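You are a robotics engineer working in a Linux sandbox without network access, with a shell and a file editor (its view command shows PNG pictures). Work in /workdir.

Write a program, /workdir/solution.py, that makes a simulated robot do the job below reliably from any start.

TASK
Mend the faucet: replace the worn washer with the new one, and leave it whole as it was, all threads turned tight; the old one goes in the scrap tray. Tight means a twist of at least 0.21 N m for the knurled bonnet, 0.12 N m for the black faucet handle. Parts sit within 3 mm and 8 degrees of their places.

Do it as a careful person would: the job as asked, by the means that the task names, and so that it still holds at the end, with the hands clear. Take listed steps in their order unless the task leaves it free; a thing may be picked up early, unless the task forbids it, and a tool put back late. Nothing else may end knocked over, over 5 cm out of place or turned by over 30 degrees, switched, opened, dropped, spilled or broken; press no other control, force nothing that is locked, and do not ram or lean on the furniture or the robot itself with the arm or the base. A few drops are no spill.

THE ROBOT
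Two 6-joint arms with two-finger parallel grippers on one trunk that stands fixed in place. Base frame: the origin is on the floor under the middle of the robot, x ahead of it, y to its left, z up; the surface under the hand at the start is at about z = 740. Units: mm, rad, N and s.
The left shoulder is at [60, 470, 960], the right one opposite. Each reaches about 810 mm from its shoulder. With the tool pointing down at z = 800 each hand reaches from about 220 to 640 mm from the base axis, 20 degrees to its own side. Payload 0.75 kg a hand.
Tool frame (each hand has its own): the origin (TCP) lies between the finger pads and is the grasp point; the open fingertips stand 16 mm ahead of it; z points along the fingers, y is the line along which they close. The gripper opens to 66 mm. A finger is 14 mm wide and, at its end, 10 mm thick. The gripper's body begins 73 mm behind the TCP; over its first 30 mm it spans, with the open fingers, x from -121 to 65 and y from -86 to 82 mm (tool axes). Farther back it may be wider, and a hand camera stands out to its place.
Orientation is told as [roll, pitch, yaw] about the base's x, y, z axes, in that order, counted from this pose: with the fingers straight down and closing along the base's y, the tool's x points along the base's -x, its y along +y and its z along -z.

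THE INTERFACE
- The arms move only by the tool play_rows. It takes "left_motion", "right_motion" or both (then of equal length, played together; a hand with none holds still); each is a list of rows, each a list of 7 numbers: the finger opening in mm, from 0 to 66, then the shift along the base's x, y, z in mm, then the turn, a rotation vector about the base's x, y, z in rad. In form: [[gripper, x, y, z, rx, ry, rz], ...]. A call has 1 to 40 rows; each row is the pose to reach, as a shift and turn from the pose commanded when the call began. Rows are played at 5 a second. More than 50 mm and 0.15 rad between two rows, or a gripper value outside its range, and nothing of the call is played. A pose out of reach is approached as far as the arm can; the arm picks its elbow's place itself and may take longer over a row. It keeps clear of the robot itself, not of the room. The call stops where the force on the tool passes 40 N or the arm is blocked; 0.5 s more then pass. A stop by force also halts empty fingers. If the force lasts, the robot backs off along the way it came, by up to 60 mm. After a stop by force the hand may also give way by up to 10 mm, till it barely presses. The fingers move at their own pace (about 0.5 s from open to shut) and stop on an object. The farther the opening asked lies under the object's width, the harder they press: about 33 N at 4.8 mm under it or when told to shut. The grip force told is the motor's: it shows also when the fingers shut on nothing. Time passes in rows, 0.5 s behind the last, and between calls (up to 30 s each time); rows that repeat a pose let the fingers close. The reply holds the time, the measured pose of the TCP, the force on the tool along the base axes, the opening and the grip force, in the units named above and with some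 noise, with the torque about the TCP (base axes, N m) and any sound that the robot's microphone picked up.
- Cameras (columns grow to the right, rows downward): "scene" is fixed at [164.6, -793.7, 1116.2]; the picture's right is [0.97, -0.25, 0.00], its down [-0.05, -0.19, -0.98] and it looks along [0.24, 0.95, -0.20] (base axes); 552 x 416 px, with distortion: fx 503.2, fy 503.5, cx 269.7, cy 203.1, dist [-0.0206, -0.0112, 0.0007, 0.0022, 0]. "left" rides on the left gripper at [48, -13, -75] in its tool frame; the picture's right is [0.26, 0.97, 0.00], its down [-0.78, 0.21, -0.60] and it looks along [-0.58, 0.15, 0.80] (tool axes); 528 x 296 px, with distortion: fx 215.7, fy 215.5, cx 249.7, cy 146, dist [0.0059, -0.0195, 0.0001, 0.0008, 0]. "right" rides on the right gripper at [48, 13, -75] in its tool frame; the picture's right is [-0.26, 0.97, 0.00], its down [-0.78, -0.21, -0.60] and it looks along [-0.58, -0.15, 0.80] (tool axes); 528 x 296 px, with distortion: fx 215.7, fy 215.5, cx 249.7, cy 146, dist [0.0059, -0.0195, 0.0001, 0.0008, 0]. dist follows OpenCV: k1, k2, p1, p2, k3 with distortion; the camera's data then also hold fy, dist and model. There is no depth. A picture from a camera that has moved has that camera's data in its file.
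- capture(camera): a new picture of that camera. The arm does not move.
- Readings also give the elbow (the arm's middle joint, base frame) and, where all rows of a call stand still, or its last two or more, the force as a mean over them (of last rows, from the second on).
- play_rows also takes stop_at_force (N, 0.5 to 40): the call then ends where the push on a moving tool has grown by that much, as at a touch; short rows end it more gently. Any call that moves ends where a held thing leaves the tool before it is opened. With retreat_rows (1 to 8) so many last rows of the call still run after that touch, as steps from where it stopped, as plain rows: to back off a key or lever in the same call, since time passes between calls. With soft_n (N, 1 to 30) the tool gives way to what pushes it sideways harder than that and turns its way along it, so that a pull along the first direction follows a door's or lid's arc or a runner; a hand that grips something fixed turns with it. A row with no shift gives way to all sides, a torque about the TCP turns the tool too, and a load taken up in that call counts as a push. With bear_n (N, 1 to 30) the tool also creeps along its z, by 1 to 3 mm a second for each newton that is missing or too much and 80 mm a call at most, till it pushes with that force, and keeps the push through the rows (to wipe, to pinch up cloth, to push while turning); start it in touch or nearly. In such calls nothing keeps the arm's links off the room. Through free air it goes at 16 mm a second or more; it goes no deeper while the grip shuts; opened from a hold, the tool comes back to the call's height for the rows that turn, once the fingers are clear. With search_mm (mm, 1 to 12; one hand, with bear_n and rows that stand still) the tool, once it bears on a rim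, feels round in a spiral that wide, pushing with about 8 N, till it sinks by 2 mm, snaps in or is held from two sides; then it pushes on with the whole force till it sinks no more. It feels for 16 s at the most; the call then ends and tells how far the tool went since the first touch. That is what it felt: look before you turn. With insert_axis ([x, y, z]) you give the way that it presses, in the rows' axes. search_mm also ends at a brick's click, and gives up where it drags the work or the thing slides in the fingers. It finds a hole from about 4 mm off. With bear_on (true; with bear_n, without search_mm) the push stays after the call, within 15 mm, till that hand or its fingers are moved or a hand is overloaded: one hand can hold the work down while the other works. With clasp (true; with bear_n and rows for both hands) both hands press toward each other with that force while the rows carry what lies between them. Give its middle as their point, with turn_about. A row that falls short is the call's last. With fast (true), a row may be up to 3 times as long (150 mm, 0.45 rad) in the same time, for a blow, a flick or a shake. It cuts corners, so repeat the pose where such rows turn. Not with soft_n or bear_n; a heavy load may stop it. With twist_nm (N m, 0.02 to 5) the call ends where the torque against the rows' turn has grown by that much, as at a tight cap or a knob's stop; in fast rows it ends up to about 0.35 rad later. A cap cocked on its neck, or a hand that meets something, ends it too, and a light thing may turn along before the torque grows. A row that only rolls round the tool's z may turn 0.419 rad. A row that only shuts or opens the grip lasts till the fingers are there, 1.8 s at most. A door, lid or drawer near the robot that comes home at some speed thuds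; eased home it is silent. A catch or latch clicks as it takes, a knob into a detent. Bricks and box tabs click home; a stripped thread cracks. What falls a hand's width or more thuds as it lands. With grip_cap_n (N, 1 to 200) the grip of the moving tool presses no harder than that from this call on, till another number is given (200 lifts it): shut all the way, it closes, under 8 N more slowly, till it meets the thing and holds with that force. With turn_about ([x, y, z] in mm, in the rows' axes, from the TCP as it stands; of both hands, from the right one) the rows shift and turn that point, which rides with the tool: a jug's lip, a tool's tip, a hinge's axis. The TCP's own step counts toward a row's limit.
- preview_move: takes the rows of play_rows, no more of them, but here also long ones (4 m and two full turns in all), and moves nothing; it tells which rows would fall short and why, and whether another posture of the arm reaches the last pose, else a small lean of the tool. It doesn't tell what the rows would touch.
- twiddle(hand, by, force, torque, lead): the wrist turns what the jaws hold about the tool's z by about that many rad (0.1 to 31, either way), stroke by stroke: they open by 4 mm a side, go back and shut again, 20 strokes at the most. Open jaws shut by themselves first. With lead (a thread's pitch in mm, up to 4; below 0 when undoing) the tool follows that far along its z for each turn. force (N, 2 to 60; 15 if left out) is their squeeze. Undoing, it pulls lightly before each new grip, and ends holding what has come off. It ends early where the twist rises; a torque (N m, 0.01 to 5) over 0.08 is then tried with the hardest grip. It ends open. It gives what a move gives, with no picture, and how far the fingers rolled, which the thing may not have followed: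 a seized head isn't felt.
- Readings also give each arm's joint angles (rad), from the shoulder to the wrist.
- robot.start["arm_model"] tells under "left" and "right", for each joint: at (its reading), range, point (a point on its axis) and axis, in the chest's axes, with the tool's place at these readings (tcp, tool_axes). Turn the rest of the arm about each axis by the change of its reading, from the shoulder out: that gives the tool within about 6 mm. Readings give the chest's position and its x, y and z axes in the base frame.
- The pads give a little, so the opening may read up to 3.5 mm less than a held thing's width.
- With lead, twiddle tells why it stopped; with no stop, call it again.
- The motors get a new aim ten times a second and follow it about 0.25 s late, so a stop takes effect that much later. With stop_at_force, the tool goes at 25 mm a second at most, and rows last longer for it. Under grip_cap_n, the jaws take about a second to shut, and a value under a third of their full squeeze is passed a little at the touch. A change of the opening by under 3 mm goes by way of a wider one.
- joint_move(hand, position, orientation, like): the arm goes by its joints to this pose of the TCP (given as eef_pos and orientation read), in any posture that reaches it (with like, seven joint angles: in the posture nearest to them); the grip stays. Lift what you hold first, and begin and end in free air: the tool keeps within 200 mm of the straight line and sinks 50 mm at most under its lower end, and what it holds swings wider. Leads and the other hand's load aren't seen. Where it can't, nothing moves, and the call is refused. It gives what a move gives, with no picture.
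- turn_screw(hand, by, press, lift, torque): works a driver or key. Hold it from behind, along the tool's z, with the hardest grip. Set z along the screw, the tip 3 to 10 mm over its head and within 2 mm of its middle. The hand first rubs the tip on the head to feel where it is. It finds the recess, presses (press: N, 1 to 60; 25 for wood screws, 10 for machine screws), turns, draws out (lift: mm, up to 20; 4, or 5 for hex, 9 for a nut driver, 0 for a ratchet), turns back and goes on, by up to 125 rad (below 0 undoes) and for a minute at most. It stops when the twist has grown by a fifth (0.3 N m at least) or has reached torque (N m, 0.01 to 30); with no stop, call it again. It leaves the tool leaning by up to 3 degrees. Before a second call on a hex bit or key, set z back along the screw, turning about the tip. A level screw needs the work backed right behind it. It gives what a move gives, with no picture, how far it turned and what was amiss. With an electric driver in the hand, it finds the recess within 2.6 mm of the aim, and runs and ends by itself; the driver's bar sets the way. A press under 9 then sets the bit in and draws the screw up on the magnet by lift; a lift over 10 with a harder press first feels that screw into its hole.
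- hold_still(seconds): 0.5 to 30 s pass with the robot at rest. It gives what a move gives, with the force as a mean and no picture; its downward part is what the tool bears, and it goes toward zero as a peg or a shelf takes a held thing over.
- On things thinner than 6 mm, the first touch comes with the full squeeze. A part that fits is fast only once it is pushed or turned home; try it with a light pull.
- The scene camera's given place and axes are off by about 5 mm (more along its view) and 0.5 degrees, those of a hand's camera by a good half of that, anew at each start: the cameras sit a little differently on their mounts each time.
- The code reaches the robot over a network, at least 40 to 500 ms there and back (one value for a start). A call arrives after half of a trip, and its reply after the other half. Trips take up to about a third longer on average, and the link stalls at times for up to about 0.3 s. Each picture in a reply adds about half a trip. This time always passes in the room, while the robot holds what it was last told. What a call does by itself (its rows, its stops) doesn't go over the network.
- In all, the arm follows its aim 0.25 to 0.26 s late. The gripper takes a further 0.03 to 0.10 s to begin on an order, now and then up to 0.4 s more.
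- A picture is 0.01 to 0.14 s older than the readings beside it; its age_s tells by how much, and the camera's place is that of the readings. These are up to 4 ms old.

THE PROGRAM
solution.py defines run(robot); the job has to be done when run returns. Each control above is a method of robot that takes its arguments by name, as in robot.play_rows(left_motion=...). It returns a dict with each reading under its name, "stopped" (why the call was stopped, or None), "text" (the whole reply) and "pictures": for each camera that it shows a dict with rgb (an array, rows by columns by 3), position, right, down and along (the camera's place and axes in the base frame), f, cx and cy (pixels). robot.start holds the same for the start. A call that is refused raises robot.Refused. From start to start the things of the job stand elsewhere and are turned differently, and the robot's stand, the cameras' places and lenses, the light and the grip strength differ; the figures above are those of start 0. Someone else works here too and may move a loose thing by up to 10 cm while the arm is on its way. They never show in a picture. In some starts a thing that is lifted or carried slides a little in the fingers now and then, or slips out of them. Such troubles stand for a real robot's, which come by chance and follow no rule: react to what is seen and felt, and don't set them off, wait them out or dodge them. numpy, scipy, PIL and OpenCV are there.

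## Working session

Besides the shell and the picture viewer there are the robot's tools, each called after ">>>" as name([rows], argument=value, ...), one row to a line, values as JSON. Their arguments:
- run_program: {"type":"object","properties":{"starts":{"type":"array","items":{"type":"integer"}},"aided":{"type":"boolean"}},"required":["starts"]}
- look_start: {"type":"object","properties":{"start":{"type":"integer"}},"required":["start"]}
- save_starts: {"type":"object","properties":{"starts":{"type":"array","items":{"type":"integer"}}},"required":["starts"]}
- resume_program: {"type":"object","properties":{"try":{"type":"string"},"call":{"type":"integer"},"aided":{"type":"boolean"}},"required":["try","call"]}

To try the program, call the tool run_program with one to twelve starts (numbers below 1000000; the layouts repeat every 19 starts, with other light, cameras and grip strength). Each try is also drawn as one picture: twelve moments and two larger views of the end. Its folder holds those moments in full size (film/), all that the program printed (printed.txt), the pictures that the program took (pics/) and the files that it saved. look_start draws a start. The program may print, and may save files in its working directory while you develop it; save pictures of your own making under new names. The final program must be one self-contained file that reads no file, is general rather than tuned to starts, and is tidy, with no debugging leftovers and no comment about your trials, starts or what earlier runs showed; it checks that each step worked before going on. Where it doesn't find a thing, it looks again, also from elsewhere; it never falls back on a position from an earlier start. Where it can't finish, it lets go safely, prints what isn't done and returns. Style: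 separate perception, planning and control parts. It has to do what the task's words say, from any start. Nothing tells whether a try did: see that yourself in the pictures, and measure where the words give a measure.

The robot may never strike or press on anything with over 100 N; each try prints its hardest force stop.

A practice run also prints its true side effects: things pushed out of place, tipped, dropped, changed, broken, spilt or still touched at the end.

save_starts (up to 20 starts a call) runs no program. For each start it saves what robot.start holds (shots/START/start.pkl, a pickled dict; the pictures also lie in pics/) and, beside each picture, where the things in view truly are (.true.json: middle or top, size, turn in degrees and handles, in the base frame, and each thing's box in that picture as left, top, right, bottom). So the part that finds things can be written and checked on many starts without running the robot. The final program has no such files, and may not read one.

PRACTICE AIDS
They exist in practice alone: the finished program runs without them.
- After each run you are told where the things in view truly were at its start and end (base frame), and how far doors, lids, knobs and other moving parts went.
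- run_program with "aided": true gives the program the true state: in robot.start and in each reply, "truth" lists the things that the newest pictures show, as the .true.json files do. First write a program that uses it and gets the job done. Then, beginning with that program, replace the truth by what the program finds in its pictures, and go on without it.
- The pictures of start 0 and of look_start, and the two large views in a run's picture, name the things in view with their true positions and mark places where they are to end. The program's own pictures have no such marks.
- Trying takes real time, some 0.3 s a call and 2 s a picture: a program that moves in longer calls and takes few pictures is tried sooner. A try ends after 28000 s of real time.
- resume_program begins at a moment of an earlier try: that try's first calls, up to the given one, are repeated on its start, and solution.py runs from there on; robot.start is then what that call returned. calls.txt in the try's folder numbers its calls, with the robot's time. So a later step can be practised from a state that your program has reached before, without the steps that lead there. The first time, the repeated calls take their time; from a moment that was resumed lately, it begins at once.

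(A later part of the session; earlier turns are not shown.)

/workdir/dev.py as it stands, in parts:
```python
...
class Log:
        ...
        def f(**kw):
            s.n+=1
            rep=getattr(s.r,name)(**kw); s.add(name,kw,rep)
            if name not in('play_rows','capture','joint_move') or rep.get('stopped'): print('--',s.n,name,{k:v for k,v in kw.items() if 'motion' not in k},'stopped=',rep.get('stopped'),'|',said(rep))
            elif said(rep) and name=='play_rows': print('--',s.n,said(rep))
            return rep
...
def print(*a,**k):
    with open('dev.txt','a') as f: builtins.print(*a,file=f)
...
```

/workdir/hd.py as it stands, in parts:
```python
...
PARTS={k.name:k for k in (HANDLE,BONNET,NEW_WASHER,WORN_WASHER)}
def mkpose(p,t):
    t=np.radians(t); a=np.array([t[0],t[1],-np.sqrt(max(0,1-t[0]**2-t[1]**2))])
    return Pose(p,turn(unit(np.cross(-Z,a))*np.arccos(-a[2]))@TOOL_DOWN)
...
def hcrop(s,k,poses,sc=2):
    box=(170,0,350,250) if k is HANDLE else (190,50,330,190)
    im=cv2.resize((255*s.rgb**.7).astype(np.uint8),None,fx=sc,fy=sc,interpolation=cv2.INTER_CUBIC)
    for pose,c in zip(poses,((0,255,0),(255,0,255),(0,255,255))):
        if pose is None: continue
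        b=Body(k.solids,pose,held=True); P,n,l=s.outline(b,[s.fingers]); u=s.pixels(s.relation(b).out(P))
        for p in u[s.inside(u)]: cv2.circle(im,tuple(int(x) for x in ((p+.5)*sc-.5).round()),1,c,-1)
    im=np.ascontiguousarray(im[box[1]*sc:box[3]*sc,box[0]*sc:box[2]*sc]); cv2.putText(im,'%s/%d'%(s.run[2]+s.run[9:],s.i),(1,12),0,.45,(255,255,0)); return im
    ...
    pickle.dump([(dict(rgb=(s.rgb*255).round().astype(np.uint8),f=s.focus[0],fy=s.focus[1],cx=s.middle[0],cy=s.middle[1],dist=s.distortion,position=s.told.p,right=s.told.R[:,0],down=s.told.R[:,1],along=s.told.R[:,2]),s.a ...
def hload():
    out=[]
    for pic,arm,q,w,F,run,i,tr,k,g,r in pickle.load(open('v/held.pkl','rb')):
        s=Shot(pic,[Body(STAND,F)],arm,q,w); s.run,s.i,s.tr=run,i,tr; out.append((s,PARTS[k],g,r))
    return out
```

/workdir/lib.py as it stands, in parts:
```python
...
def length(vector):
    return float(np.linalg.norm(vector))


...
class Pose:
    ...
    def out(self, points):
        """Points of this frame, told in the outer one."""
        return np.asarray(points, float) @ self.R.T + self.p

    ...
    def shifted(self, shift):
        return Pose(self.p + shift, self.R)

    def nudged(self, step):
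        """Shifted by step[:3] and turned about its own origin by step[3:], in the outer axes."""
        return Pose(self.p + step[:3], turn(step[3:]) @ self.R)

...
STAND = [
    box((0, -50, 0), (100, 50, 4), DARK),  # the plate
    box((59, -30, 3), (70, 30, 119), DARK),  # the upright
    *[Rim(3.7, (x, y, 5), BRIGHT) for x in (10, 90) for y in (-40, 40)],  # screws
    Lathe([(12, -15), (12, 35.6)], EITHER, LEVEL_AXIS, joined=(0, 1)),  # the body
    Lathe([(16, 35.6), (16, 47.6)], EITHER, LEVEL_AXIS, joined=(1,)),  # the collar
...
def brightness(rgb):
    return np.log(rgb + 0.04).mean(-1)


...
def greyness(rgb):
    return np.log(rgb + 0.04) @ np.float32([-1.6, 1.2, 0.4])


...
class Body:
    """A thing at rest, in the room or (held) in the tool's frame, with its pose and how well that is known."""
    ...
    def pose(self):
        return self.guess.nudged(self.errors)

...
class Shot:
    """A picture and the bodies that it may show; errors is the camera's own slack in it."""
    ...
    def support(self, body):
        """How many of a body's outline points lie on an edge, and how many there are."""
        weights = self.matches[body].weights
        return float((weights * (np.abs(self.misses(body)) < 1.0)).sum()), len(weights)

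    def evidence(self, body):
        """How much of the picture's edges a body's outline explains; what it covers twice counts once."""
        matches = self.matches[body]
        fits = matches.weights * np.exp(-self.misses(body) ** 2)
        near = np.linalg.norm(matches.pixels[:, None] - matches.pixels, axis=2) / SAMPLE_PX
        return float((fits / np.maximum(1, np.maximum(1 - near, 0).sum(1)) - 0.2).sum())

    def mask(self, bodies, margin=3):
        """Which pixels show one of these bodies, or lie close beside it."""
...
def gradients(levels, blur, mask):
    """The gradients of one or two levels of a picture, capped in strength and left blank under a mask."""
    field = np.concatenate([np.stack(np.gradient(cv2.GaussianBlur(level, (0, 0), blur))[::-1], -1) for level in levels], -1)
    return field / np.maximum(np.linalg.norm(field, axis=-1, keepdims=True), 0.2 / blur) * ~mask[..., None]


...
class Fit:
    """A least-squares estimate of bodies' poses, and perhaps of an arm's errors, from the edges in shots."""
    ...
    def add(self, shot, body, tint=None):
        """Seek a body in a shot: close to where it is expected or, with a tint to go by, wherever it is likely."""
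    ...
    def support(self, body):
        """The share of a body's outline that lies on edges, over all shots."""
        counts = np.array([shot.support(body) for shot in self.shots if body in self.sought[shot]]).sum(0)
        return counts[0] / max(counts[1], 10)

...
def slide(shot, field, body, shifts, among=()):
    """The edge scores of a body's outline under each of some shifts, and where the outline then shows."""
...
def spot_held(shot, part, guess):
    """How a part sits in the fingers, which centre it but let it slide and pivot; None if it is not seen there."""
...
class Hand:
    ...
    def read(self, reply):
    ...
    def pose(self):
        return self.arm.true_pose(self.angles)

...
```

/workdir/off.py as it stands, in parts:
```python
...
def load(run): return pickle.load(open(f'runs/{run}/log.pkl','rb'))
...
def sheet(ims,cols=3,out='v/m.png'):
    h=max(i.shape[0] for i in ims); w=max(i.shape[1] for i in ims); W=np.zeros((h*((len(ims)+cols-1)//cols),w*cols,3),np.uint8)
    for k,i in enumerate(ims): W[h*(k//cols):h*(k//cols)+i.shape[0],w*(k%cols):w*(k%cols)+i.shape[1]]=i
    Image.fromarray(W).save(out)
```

View /workdir/v/m.png

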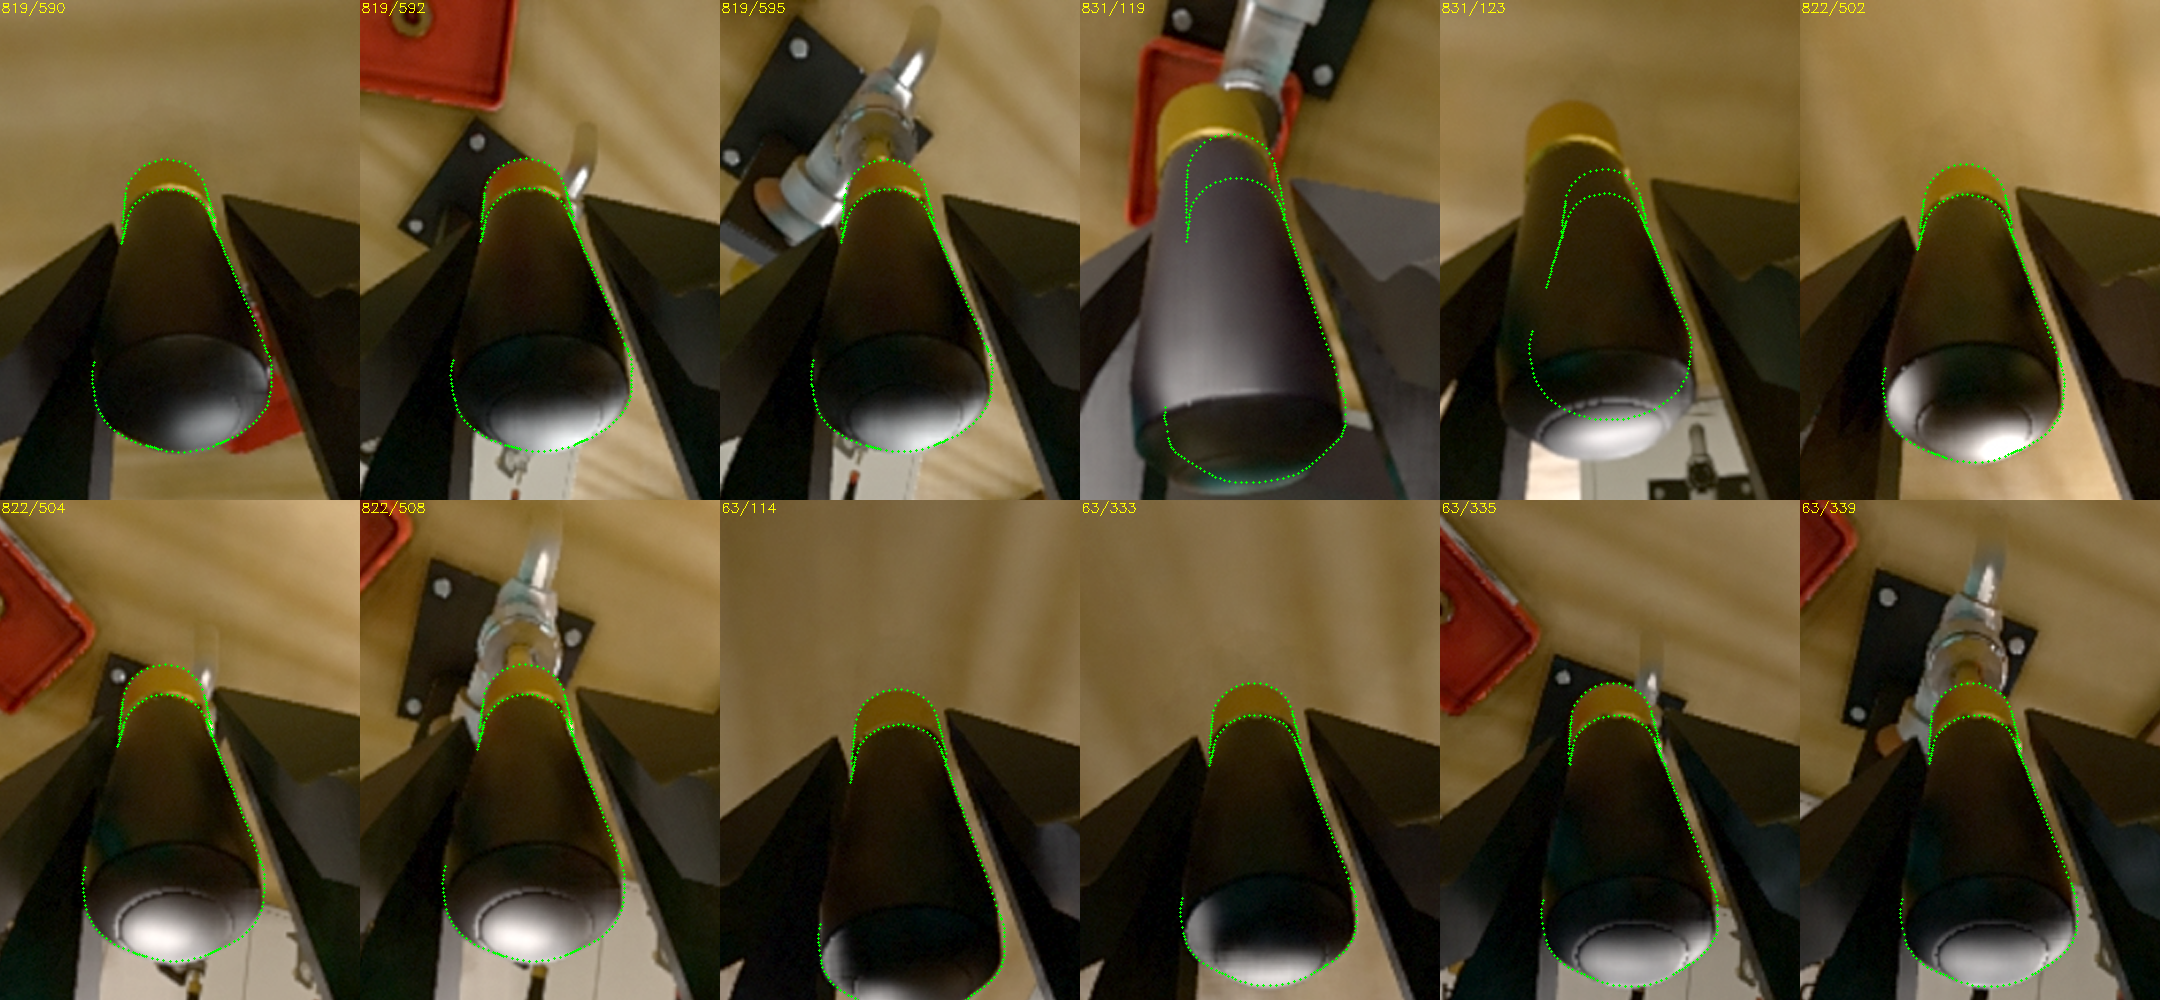

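```bash
cd /workdir; cat > t44.py <<'E'
from hd import *
C=[c for c in hload() if c[0].run=='018_start31']
ims=[]
for s,k,g,r in C[:2]:
    res=[]
    for x in range(-10,16,3):
      for z in (-42,-36,-30,-24):
        for t in range(-36,20,5):
            b=Body(k.solids,mkpose((x,0,z),(t,0)),(2,1,2,.015,.05,0),held=True); f=Fit([b]); f.add(s,b); res.append((s.evidence(b),b.pose,s.support(b))); del s.matches[b]
    res.sort(key=lambda a:-a[0])
    print(s.i,s.tr)
    seen=[]
    for e,p,su in res:
        if all(length(p.p-q.p)>2.5 for q in seen):
            seen.append(p); print('  %.1f'%e,p.p,np.degrees(p.R[:2,2]),np.round(su))
            if len(seen)<=3: ims.append(hcrop(s,k,[p]))
            if len(seen)>4: break
sheet(ims,6)
E
time OMP_NUM_THREADS=1 python t44.py
```

```text
119 (array([ 4.77,  0.91, -3.85]), 18, np.float64(3.5501930764978185))
  60.7 [  2.38   0.25 -40.5 ] [-14.93   1.76] [166. 219.]
  38.4 [ -0.92   0.14 -37.74] [-18.06   1.5 ] [123. 208.]
  36.0 [  5.33  -0.04 -40.92] [-12.13   1.47] [134. 228.]
  33.3 [ -4.72   0.3  -37.62] [-24.14   1.62] [111. 203.]
  25.7 [  9.1   -0.31 -42.27] [-8.49  1.06] [125. 244.]
123 (array([ 8.81,  0.26, -4.32]), 2, np.float64(11.051787893412433))
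  56.7 [  3.17   0.16 -35.37] [-9.94  2.69] [165. 212.]
  32.3 [  1.09   0.11 -28.81] [-10.65   3.25] [114. 194.]
  27.0 [ -3.44   0.28 -24.31] [-14.11   3.48] [100. 181.]
  20.1 [  4.34  -0.23 -29.71] [-6.25  2.63] [108. 205.]
  17.4 [ -6.59   0.4  -23.1 ] [-17.72   3.34] [ 85. 174.]
real	1m38.934s
user	1m34.123s
sys	0m3.505s
```

View /workdir/v/m.png

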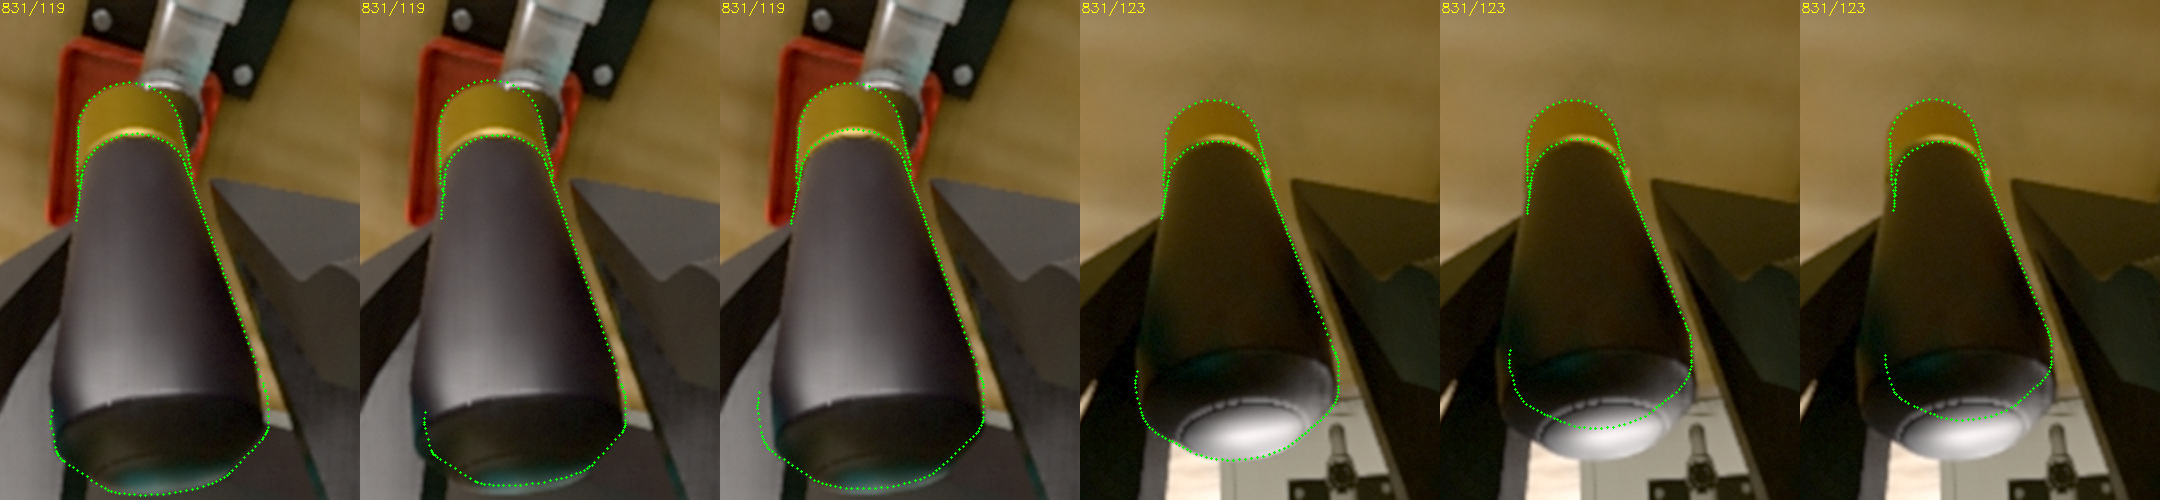

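```bash
cd /workdir; cat > t45.py <<'E'
from hd import *
import sys
def fitted(shot,part,pose,spread,reaches=None):
    body = Body(part.solids, pose, spread, held=True); fit = Fit([body]); fit.add(shot, body); return shot.evidence(body), body
def coarse(shot,part,guess,blur,masked,n):
    field = gradients([brightness(shot.smooth), 0.7 * greyness(shot.smooth)], blur, shot.mask([shot.fingers]*masked, 0))
    shifts = np.array([(x, 0, z) for x in np.arange(-10, 10.1, 0.5) for z in range(-10, 19)])
    moved = []
    for pivot in np.arange(-0.5, 0.5, 1.2 / max(part.foot, 17)):
        body = Body(part.solids, guess.nudged(np.r_[0, 0, 0, pivot * Y]), held=True)
        scores = slide(shot, field, body, shifts, [shot.fingers])[0] - (shifts ** 2).sum(1) / 16000 - pivot ** 2 / 20
        moved.append((scores.max(), body.pose.shifted(shifts[scores.argmax()])))
    return [p for _,p in sorted(moved, key=lambda trial: -trial[0])[:n]]
def err(k,a,b): return max(length(a.out(v)-b.out(v)) for v in (0*Z,-k.foot*Z))
if __name__=='__main__':
    name=sys.argv[1]; rng=np.random.default_rng(1)
    C=[c for c in hload() if c[1].name==name and c[3] is not None and not (c[0].run=='018_start20' and c[0].i>400)]
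    FIX={('018_start31',119):mkpose((2.38,.25,-40.5),(-14.93,1.76)),('018_start31',123):mkpose((3.17,.16,-35.37),(-9.94,2.69))}
    hard=[c for c in C if (c[0].run,c[0].i) in FIX or c[0].run=='016_start15' and c[0].i==100]
    C=hard*3+C[::len(C)//24]
    V=eval(sys.argv[2]); R={v:[] for v in V}
    for s,k,g,r in C:
        T=FIX.get((s.run,s.i),r); g=T.nudged(np.r_[rng.uniform(-8,8),0,rng.uniform(-15,6),0,rng.uniform(-.3,.3),0])
        for v in V:
            tr=[fitted(s,k,p,(2, 1, 2, 0.015, 0.05, 0)) for p in coarse(s,k,g,*v)]
            R[v].append(err(k,max(tr,key=lambda a:a[0])[1].pose,T)); s.matches={}
    for v in V: print(name,v,'bad',(np.array(R[v])>2).sum(),'of',len(C),np.array(R[v]).round().astype(int))
E
export OMP_NUM_THREADS=1; (time python t45.py handle "[(1,1,6),(2,1,6),(1,0,6),(2,0,6),(3,0,6)]") 2>&1 | grep -v "^$\|user\|sys" & (for n in bonnet "new washer" "worn washer"; do python t45.py "$n" "[(1,1,6),(1.5,1,6),(1,0,6)]"; done); wait
```

```text
Shell command timed out.
Tool interaction exceeded 880.0 seconds.
```

```bash

```

```text
(no output)
```

```bash
cd /workdir; pkill -f t45.py; free -m; cat > t46.py <<'E'
from hd import *
import time
t=time.time(); C=hload(); print('load',time.time()-t)
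for k in PARTS.values():
    s,k,g,r=next(c for c in C if c[1] is k); t=time.time(); spot_held(s,k,g); print(k.name,time.time()-t)
E
OMP_NUM_THREADS=1 timeout 200 python t46.py
```

```text
               total        used        free      shared  buff/cache   available
Mem:            3987         273        3815          13          44        3714
Swap:              0           0           0
load 6.60869836807251
handle 2.6831183433532715
bonnet 1.013380765914917
new washer 0.6492288112640381
worn washer 0.7348990440368652
```

```bash
cd /workdir; python - <<'E'
s=open('hd.py').read()
i=s.index('def hload')
s=s[:i]+'''class Case:
    def __init__(c,row): c.row=row; c.run,c.i,c.tr=row[5:8]; c.k=PARTS[row[8]]; c.g,c.r=row[9:]
    def shot(c):
        pic,arm,q,w,F=c.row[:5]; s=Shot(pic,[Body(STAND,F)],arm,q,w); s.run,s.i,s.tr=c.run,c.i,c.tr; return s
def hload(): return [Case(r) for r in pickle.load(open('v/held.pkl','rb'))]
'''
open('hd.py','w').write(s)
s=open('t45.py').read()
s=s.replace("c[1].name==name and c[3] is not None and not (c[0].run=='018_start20' and c[0].i>400)","c.k.name==name and c.r is not None and not (c.run=='018_start20' and c.i>400)")
s=s.replace("(c[0].run,c[0].i) in FIX or c[0].run=='016_start15' and c[0].i==100","(c.run,c.i) in FIX or c.run=='016_start15' and c.i==100").replace("for s,k,g,r in C:","for c in C:\n        s,k,r=c.shot(),c.k,c.r").replace('//24','//16')
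open('t45.py','w').write(s)
E
export OMP_NUM_THREADS=1; (timeout 500 python t45.py handle "[(1,1,6),(2,1,6),(1,0,6),(2,0,6),(3,0,6)]") & (for n in bonnet "new washer" "worn washer"; do timeout 160 python t45.py "$n" "[(1,1,6),(1.5,1,6),(1,0,6)]"; done); wait
```

```text
bonnet (1, 1, 6) bad 0 of 17 [1 0 0 0 1 0 0 0 0 0 0 0 0 0 0 0 0]
bonnet (1.5, 1, 6) bad 1 of 17 [1 0 3 0 1 0 0 0 0 0 0 0 0 1 0 0 0]
bonnet (1, 0, 6) bad 0 of 17 [0 0 0 0 0 0 0 0 1 0 0 0 0 0 0 0 0]
new washer (1, 1, 6) bad 3 of 16 [0 0 1 8 0 1 0 1 0 0 1 2 2 0 2 2]
new washer (1.5, 1, 6) bad 4 of 16 [1 1 1 9 0 0 0 1 0 1 1 2 4 1 2 2]
new washer (1, 0, 6) bad 1 of 16 [0 1 1 0 0 1 0 1 0 1 1 2 0 0 1 2]
worn washer (1, 1, 6) bad 1 of 17 [ 1  0  2 13  0  0  1  0  0  1  0  0  1  0  1  1  0]
worn washer (1.5, 1, 6) bad 2 of 17 [ 1  1  2 13  0  1  0  0  1  2  1  0 14  1  1  2  1]
worn washer (1, 0, 6) bad 0 of 17 [1 0 2 1 0 0 0 0 0 0 0 0 1 0 0 0 0]
```

```bash
cd /workdir; export OMP_NUM_THREADS=1; (timeout 500 python t45.py handle "[(1,0,6),(2,1,6)]") & (timeout 500 python t45.py handle "[(2,0,6),(3,0,6)]"); wait
```

```text
handle (2, 0, 6) bad 5 of 28 [ 0  0  0  0  0  1  0  0  1  3  0  0  1  4  0  1  1  0  0  0  0  7  2  0  0  0 12  2]
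handle (3, 0, 6) bad 11 of 28 [ 0  4  1  0  0  1  0  0  0  3  0  7 10 10  0  0  1  0  0  0  2  8  7  0  0 11 12  2]
handle (1, 0, 6) bad 1 of 28 [0 0 1 0 0 1 0 0 1 3 0 0 0 0 0 0 0 0 0 0 0 0 2 0 0 0 0 2]
handle (2, 1, 6) bad 10 of 28 [4 0 2 1 0 1 0 0 3 3 0 7 2 4 2 0 0 0 0 0 0 6 5 0 0 0 1 2]
```

```bash
cd /workdir; cat > t47.py <<'E'
from t45 import *
C=[c for c in hload() if not (c.run=='018_start20' and c.i>400)][int(sys.argv[1])::2]
out=[]
for c in C:
    s,k=c.shot(),c.k
    e0,b0=fitted(s,k,c.g,(1, 0.6, 1, 0.015, 0.02, 0))
    tr=[fitted(s,k,p,(2, 1, 2, 0.015, 0.05, 0)) for p in coarse(s,k,c.g,1,0,6)]
    out.append((c.run,c.i,k.name,c.g,c.tr,(e0,b0.pose,s.support(b0)),[(e,b.pose,s.support(b)) for e,b in tr]))
pickle.dump(out,open('v/t47_%s.pkl'%sys.argv[1],'wb'))
E
export OMP_NUM_THREADS=1; timeout 560 python t47.py 0 & timeout 560 python t47.py 1; wait; ls -la v/t47*
```

```text
ls: cannot access 'v/t47*': No such file or directory
```

```bash
cd /workdir; export OMP_NUM_THREADS=1; nohup python t47.py 0 >v/o0 2>&1 & 
cd /workdir; export OMP_NUM_THREADS=1; nohup python t47.py 1 >v/o1 2>&1 & 
cd /workdir; cat src/20_shapes.py; nproc
```

```text
# =====================================================================================
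# Shapes
# =====================================================================================
# A solid can hide points from an eye and give its outline as points, tangents and outward
# directions. Its "look" tells how the outline shows: DARK or BRIGHT against what lies
# behind it, EITHER, or None where the solid only hides other things.

DARK, BRIGHT, EITHER = 1, -1, 0
SKIN = 0.3  # a solid hides only what lies this far behind its surface
SURFACE_MM = 7.0  # spacing of the points that stand for a solid's surface


def spaced(start, end, step):
    count = max(1, int(round(length(end - start) / step)))
    return start + ((np.arange(count) + 0.5) / count)[:, None] * (end - start)


def gathered(pieces):
    """Join (points, tangents, outward) pieces, in which a single direction stands for all points."""
    if not pieces:
        return np.zeros((3, 0, 3))
    return [np.concatenate([np.broadcast_to(piece[k], piece[0].shape) for piece in pieces]) for k in range(3)]


class Hull:
    """The convex hull of some corners."""

    def __init__(self, corners, look=None):
        self.corners, self.look = np.array(corners, float), look
        self.middle = self.corners.mean(0)
        hull = ConvexHull(self.corners)
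        self.planes, self.triangles = hull.equations, self.corners[hull.simplices]
        self.edges = [(*np.sort(np.delete(hull.simplices[face], k)), face, other)
                      for face, others in enumerate(hull.neighbors)
                      for k, other in enumerate(others)
                      if face < other and self.planes[face, :3] @ self.planes[other, :3] < 0.9999]
        self.edges.sort()

    def hides(self, eye, points):
        start = self.planes[:, :3] @ eye + self.planes[:, 3] + SKIN
        rate = (points - eye) @ self.planes[:, :3].T + 1e-12
        cross = -start / rate
        return np.where(rate < 0, cross, 0).max(1, initial=0) < np.where(rate > 0, cross, 1).min(1, initial=1)

    def outline(self, eye, step):
        facing = self.planes[:, :3] @ eye + self.planes[:, 3] > 0
        return gathered([(spaced(self.corners[a], self.corners[b], step), unit(self.corners[b] - self.corners[a]),
                          self.planes[face, :3] + self.planes[other, :3])
                         for a, b, face, other in self.edges if facing[face] != facing[other]])

    @cached_property
    def surface(self):
        lines = [spaced(start, start + (c - b) * length(start - a) / length(b - a), SURFACE_MM)
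                 for a, b, c in self.triangles for start in spaced(a, b, SURFACE_MM)]
        return np.concatenate([self.corners] + lines)


def box(low, high, look=None):
    return Hull([(x, y, z) for x in (low[0], high[0]) for y in (low[1], high[1]) for z in (low[2], high[2])], look)


class Lathe:
    """A convex turned shape: (radius, height) pairs along the z of a frame.

    The outline of an end that is joined to another solid is left out. With creases, the
    rings show also where they lie in front of the shape.
    """

    def __init__(self, profile, look=None, frame=Pose(), joined=(), creases=False):
        self.profile, self.look, self.frame = np.array(profile, float), look, frame
        self.joined, self.creases = joined, creases
        self.middle = frame.out(self.profile[:, 1].mean() * Z)
        slopes = np.diff(self.profile, axis=0)
        self.normals = unit(np.r_[[(0, -1)], np.c_[slopes[:, 1], -slopes[:, 0]], [(0, 1)]])

    def hides(self, eye, points):
        eye = self.frame.into(eye)
        ray = self.frame.into(points) - eye + 1e-9
        hidden = np.zeros(len(ray), bool)
        bottom, top = self.profile[0, 1] + SKIN, self.profile[-1, 1] - SKIN
        for (r0, h0), (r1, h1) in zip(self.profile[:-1], self.profile[1:]):
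            ends = np.clip((np.array([[max(h0, bottom)], [min(h1, top)]]) - eye[2]) / ray[:, 2], 0, 1)
            near, far = ends.min(0), ends.max(0)
            flare = (r1 - r0) / (h1 - h0)
            radius = r0 - SKIN + flare * (eye[2] - h0)
            a = ray[:, 0] ** 2 + ray[:, 1] ** 2 - (flare * ray[:, 2]) ** 2 + 1e-12
            b = ray[:, :2] @ eye[:2] - radius * flare * ray[:, 2]
            along = np.array([near, far, np.clip(-b / a, near, far)])
            hidden |= (far > near) & ((a * along ** 2 + 2 * b * along).min(0) + eye[:2] @ eye[:2] < radius ** 2)
        return hidden

    def outline(self, eye, step):
        eye = self.frame.into(eye)
        bearing, pieces = np.arctan2(eye[1], eye[0]), []
        for k, (radius, height) in enumerate(self.profile):
            if k in self.joined:
                continue
            radial = circle(radius, step)
            points = radius * radial + height * Z
            below, above = [normal[0] * radial + normal[1] * Z for normal in self.normals[k:k + 2]]
            facing = [((eye - points) * normals).sum(1) > 0 for normals in (below, above)]
            edge = facing[0] | facing[1] if self.creases else facing[0] ^ facing[1]
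            pieces.append((points[edge], np.cross(Z, radial[edge]), (below + above)[edge]))
        for (r0, h0), (r1, h1), normal in zip(self.profile[:-1], self.profile[1:], self.normals[1:]):
            cosine = (r0 - (eye[2] - h0) * normal[1] / normal[0]) / (length(eye[:2]) + 1e-9)
            for side in (-1, 1) if abs(cosine) < 1 else ():
                radial = turn((bearing + side * np.arccos(cosine)) * Z)[:, 0]
                start, end = r0 * radial + h0 * Z, r1 * radial + h1 * Z
                pieces.append((spaced(start, end, step), unit(end - start), normal[0] * radial + normal[1] * Z))
        points, tangents, outward = gathered(pieces)
        return self.frame.out(points), tangents @ self.frame.R.T, outward @ self.frame.R.T

    @cached_property
    def surface(self):
        between = [spaced(a, b, SURFACE_MM) for a, b in zip(self.profile, self.profile[1:])]
        rings = [radius * circle(radius, SURFACE_MM) + height * Z for radius, height in np.vstack([self.profile] + between)]
        return self.frame.out(np.concatenate(rings))


class Ring(Lathe):
    """A turned shape with a hole through it, which is narrowest at two (radius, height) rims."""

    def __init__(self, profile, rims, frame):
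        super().__init__(profile, EITHER, frame, creases=True)
        self.rims = rims

    def hides(self, eye, points):
        start, ends = self.frame.into(eye), self.frame.into(points)
        through = np.ones(len(points), bool)
        for radius, height in self.rims:
            along = np.clip((height - start[2]) / (ends[:, 2:] - start[2] + 1e-9), 0, 1)
            through &= np.linalg.norm((start + along * (ends - start))[:, :2], axis=1) < radius + SKIN
        return super().hides(eye, points) & ~through

    def outline(self, eye, step):
        rims = [(circle(radius, step) @ self.frame.R.T, radius, self.frame.out(height * Z)) for radius, height in self.rims]
        return gathered([super().outline(eye, step)] +
                        [(middle + radius * radial, np.cross(self.frame.R[:, 2], radial), -radial)
                         for radial, radius, middle in rims])


def circle(radius, step):
    angles = np.linspace(0, 2 * np.pi, max(8, int(2 * np.pi * radius / step)), endpoint=False)
    return np.c_[np.cos(angles), np.sin(angles), np.zeros_like(angles)]


class Marking:
    """A line that shows in pictures, but has no bulk."""

    surface = np.zeros((0, 3))

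    def hides(self, eye, points):
        return np.zeros(len(points), bool)


class Edge(Marking):
    """A stretch, from one share to another, of the straight edge between two corners."""

    def __init__(self, start, end, outward, look, shares=(0, 1)):
        self.start, self.end = (np.array(start) + share * np.subtract(end, start) for share in shares)
        self.middle, self.outward, self.look = (self.start + self.end) / 2, np.array(outward, float), look

    def outline(self, eye, step):
        return gathered([(spaced(self.start, self.end, step), unit(self.end - self.start), self.outward)])


class Rim(Marking):
    """A circle on a level face, such as a hole's mouth; look is that of its inside."""

    def __init__(self, radius, middle, look):
        self.radius, self.middle, self.look = radius, np.array(middle, float), look

    def outline(self, eye, step):
        radial = circle(self.radius, step)
        return gathered([(self.middle + self.radius * radial, np.cross(Z, radial), radial)] * int(eye[2] > self.middle[2]))


1
```

```bash
cd /workdir; sleep 500; ls -la v/t47* ; cat v/o0 v/o1; ps aux | grep t47 | head -3
```

```text
-rw-r--r-- 1 agent agent 439776 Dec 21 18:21 v/t47_0.pkl
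-rw-r--r-- 1 agent agent 438132 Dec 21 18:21 v/t47_1.pkl
agent     2529  0.0  0.0   4320  2696 ?        S    18:25   0:00 grep t47
```

```bash
cd /workdir; cat > t48.py <<'E'
from hd import *
R=pickle.load(open('v/t47_0.pkl','rb'))+pickle.load(open('v/t47_1.pkl','rb'))
R.sort(key=lambda r:(r[2],r[0],r[1]))
def piv(p): return np.degrees(np.arcsin(p.R[0,2]))
for run,i,k,g,tr,(e0,p0,s0),T in R:
    e,p,su=max(T,key=lambda a:a[0]); d=length(p.p-p0.p); t=piv(p)-piv(p0)
    if e>1.03*e0 and (d>1.5 or abs(t)>5): print(k[:6],run[2]+run[9:],i,'e %.0f->%.0f (%.2f) sup %.2f->%.2f'%(e0,e,e/max(e0,1),s0[0]/s0[1],su[0]/su[1]),'g',g.p[[0,2]].round(1),'un',p0.p[[0,2]].round(1),'%.0f'%piv(p0),'mv',p.p[[0,2]].round(1),'%.0f'%piv(p),'| true',tr and (tr[0][[0,2]].round(), tr[1],round(tr[2])))
for k in PARTS: 
    s=np.array([r[5][2][0]/r[5][2][1] for r in R if r[2]==k]); e=np.array([r[5][0] for r in R if r[2]==k]); print(k,len(s),np.percentile(s,[0,2,10,50,90]),np.percentile(e,[0,2,10,50,90]))
E
python t48.py | sed 's/array//; s/  */ /g'
```

```text
bonnet 61 118 e 50->59 (1.19) sup 0.70->0.65 g [0.1 7.2] un [0.1 8.6] -3 mv [1.2 7.5] 0 | true (([3., 7.]), 1, 1)
bonnet 613 125 e 33->58 (1.77) sup 0.52->0.65 g [0. 7.2] un [-1.2 10.4] -2 mv [0.6 8.6] 0 | true (([1., 9.]), 0, 0)
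bonnet 616 139 e -1->55 (54.58) sup 0.29->0.72 g [-0. 7.2] un [-0.6 6.9] 1 mv [ 1.6 21.1] -2 | true (([-1., 21.]), 2, 0)
bonnet 819 505 e 37->47 (1.26) sup 0.60->0.65 g [ 0.3 10.1] un [-0.4 13. ] -2 mv [ 0.9 11.8] 1 | true (([ 0., 11.]), 0, 0)
bonnet 820 125 e 6->59 (10.66) sup 0.31->0.83 g [0. 7.2] un [-1.1 7.1] 1 mv [ 0.5 24.6] 0 | true (([ 0., 23.]), 1, 0)
bonnet 820 127 e 39->61 (1.55) sup 0.68->0.89 g [ 0.6 22.6] un [-0. 24.9] -5 mv [ 0.5 24.5] 0 | true (([-0., 24.]), 1, 0)
bonnet 828 131 e 36->60 (1.65) sup 0.56->0.68 g [0. 7.2] un [-0.5 9. ] -2 mv [0.8 7.9] 0 | true (([1., 7.]), 0, 1)
handle 61 282 e 21->42 (2.03) sup 0.54->0.77 g [ 0.7 -32.1] un [ 0.9 -33.2] 1 mv [ 2. -35.1] 1 | true (([-0., -1.]), 1, 0)
handle 615 100 e 1->32 (21.43) sup 0.38->0.70 g [ -0.4 -33. ] un [ 1.5 -33.1] -1 mv [ 11.2 -33.1] 7 | true (([ 5., -2.]), 8, 1)
handle 63 114 e 6->50 (7.91) sup 0.45->0.78 g [ -0.2 -33. ] un [ 0.6 -33.4] 1 mv [ 0.6 -40.3] 1 | true (([-1., -9.]), 0, 1)
handle 63 333 e 35->45 (1.28) sup 0.70->0.78 g [ 0.6 -34.1] un [ 1.6 -33.7] 2 mv [ 0.9 -35.7] 1 | true (([-1., -4.]), 1, 0)
handle 66 546 e 14->39 (2.78) sup 0.55->0.69 g [ -0.6 -33. ] un [ 0.7 -34. ] 2 mv [ 0.3 -35.5] 1 | true (([-2., -4.]), 1, 0)
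handle 819 79 e 24->38 (1.56) sup 0.62->0.71 g [ -0. -33.] un [ 1.1 -33.9] -0 mv [ 0.1 -30.7] -0 | true (([ 0., -1.]), 1, 0)
handle 821 519 e 23->39 (1.71) sup 0.61->0.74 g [ 0.1 -31.9] un [ 1.6 -31.8] 2 mv [ 1.1 -34. ] 0 | true (([ 0., -3.]), 0, 0)
handle 831 119 e -1->7 (7.04) sup 0.34->0.45 g [ -0.1 -33. ] un [ 0.5 -33.4] -1 mv [ 4. -39.5] 8 | true (([ 5., -4.]), 18, 4)
handle 831 123 e -11->9 (9.37) sup 0.24->0.41 g [ -6.7 -33.5] un [ -6. -34.5] -10 mv [ 1.8 -41. ] -12 | true (([ 9., -4.]), 2, 11)
handle 836 81 e 20->43 (2.14) sup 0.55->0.68 g [ 0.3 -34.7] un [ 0.8 -35.8] 2 mv [ 0.4 -37.6] 1 | true (([-1., -6.]), 1, 0)
new wa 60 208 e 31->33 (1.08) sup 0.85->0.87 g [-0.5 13.2] un [-0.9 11.9] 5 mv [-0.1 10.5] 3 | true (([12., 17.]), 0, 6)
new wa 613 226 e 25->31 (1.23) sup 0.81->0.87 g [-0.6 13.4] un [-0.5 13.2] -1 mv [ 0.4 11.5] -4 | true (([-1., 14.]), 0, 1)
new wa 66 296 e 19->23 (1.18) sup 0.76->0.74 g [ 0. 14.3] un [-0.1 15. ] -4 mv [ 0.6 13.6] -10 | true (([-1., 16.]), 2, 4)
new wa 66 325 e 19->25 (1.33) sup 0.69->0.80 g [ 0.1 14.3] un [-0.2 15.2] -6 mv [ 0.5 13.8] -11 | true (([-1., 16.]), 2, 5)
new wa 66 388 e 19->33 (1.74) sup 0.64->0.88 g [ 0.2 14.6] un [ 0.3 15.8] -10 mv [ 1.2 14.1] -16 | true (([ 1., 15.]), 5, 8)
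new wa 66 396 e 25->30 (1.18) sup 0.73->0.79 g [ 1.2 14. ] un [ 0.8 15. ] -15 mv [ 0.2 16.5] -12 | true (([ 1., 14.]), 1, 15)
new wa 819 429 e 2->31 (17.81) sup 0.30->0.84 g [ 2.4 12.8] un [ 2.8 13.8] -0 mv [ 0.5 10.9] -3 | true (([ 1., 13.]), 0, 1)
new wa 821 403 e 24->25 (1.04) sup 0.75->0.76 g [ 7. 15.5] un [ 4.9 15.9] -30 mv [ 4.2 17.7] -31 | true (([ 5., 15.]), 0, 30)
new wa 822 379 e 2->21 (9.47) sup 0.27->0.77 g [ 5.7 12.5] un [ 5.5 12.4] -30 mv [ 1.8 13.7] -31 | true (([ 2., 13.]), 0, 30)
new wa 824 385 e 17->23 (1.38) sup 0.62->0.70 g [ 0.8 12.1] un [ 1.5 11.4] 18 mv [ 1.9 10.4] 26 | true (([ 2., 14.]), 0, 18)
new wa 824 394 e 20->22 (1.11) sup 0.66->0.69 g [ 1.8 10.1] un [2. 9.4] 31 mv [2.4 9.4] 26 | true (([ 2., 14.]), 8, 26)
new wa 825 409 e 16->18 (1.14) sup 0.68->0.69 g [ 3.2 12.8] un [ 1.3 12.7] -25 mv [ 0.5 14.2] -25 | true (([ 2., 13.]), 1, 23)
new wa 828 385 e -7->31 (30.61) sup 0.08->0.86 g [ 3. 11.9] un [ 3. 12.2] -18 mv [-1.4 14.8] -18 | true (([-2., 12.]), 0, 17)
worn w 819 198 e 30->34 (1.12) sup 0.87->0.87 g [-0. 13.] un [ 0.2 14.7] -1 mv [-0.6 16.3] -0 | true (([-1., 15.]), 1, 1)
worn w 825 190 e 29->32 (1.08) sup 0.90->0.88 g [ 0. 13.] un [ 0. 12.] 0 mv [ 0.8 10.4] -0 | true (([ 1., 11.]), 0, 0)
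worn w 825 193 e 28->31 (1.10) sup 0.84->0.88 g [ 0. 12.] un [ 0.4 11.3] 0 mv [1.2 9.9] -1 | true (([ 1., 12.]), 0, 0)
worn w 825 333 e -1->33 (32.71) sup 0.21->0.92 g [ 0. 13.] un [-0.4 12.6] -0 mv [-1.3 11. ] -0 | true (([-2., 12.]), 0, 0)
worn w 828 267 e -6->36 (35.69) sup 0.17->0.87 g [ 0. 13.] un [ 0.3 13.3] -0 mv [-0.6 10. ] 0 | true (([-1., 11.]), 0, 0)
worn w 835 145 e 26->28 (1.08) sup 0.78->0.76 g [-0.1 13. ] un [-1. 12.7] -0 mv [-0. 10.6] -1 | true (([-0., 12.]), 1, 1)
worn w 835 149 e 26->27 (1.04) sup 0.79->0.80 g [ 0.2 10.1] un [-0.2 10.7] -1 mv [-1.4 13.2] 1 | true (([-1., 12.]), 0, 0)
worn w 835 205 e 23->26 (1.13) sup 0.75->0.70 g [ 0.4 12.1] un [-0.1 12.8] -0 mv [-1.2 15.1] 0 | true (([-1., 13.]), 1, 0)
worn w 836 302 e 25->28 (1.13) sup 0.77->0.80 g [-0.8 13.8] un [-0.5 13.7] -0 mv [ 0.3 12.2] -1 | true (([-1., 14.]), 1, 1)
handle 93 [0.24 0.38 0.61 0.75 0.82] [-11.07 1.12 24.34 38.07 48.52]
bonnet 102 [0.29 0.52 0.61 0.69 0.77] [-1.06 32.96 41.8 60.31 70.92]
new washer 112 [0.08 0.36 0.68 0.81 0.92] [-7.15 4.98 18.81 27.07 33.22]
worn washer 228 [0.17 0.68 0.76 0.86 0.92] [-6.2 22.78 26.7 31.79 36.42]
```

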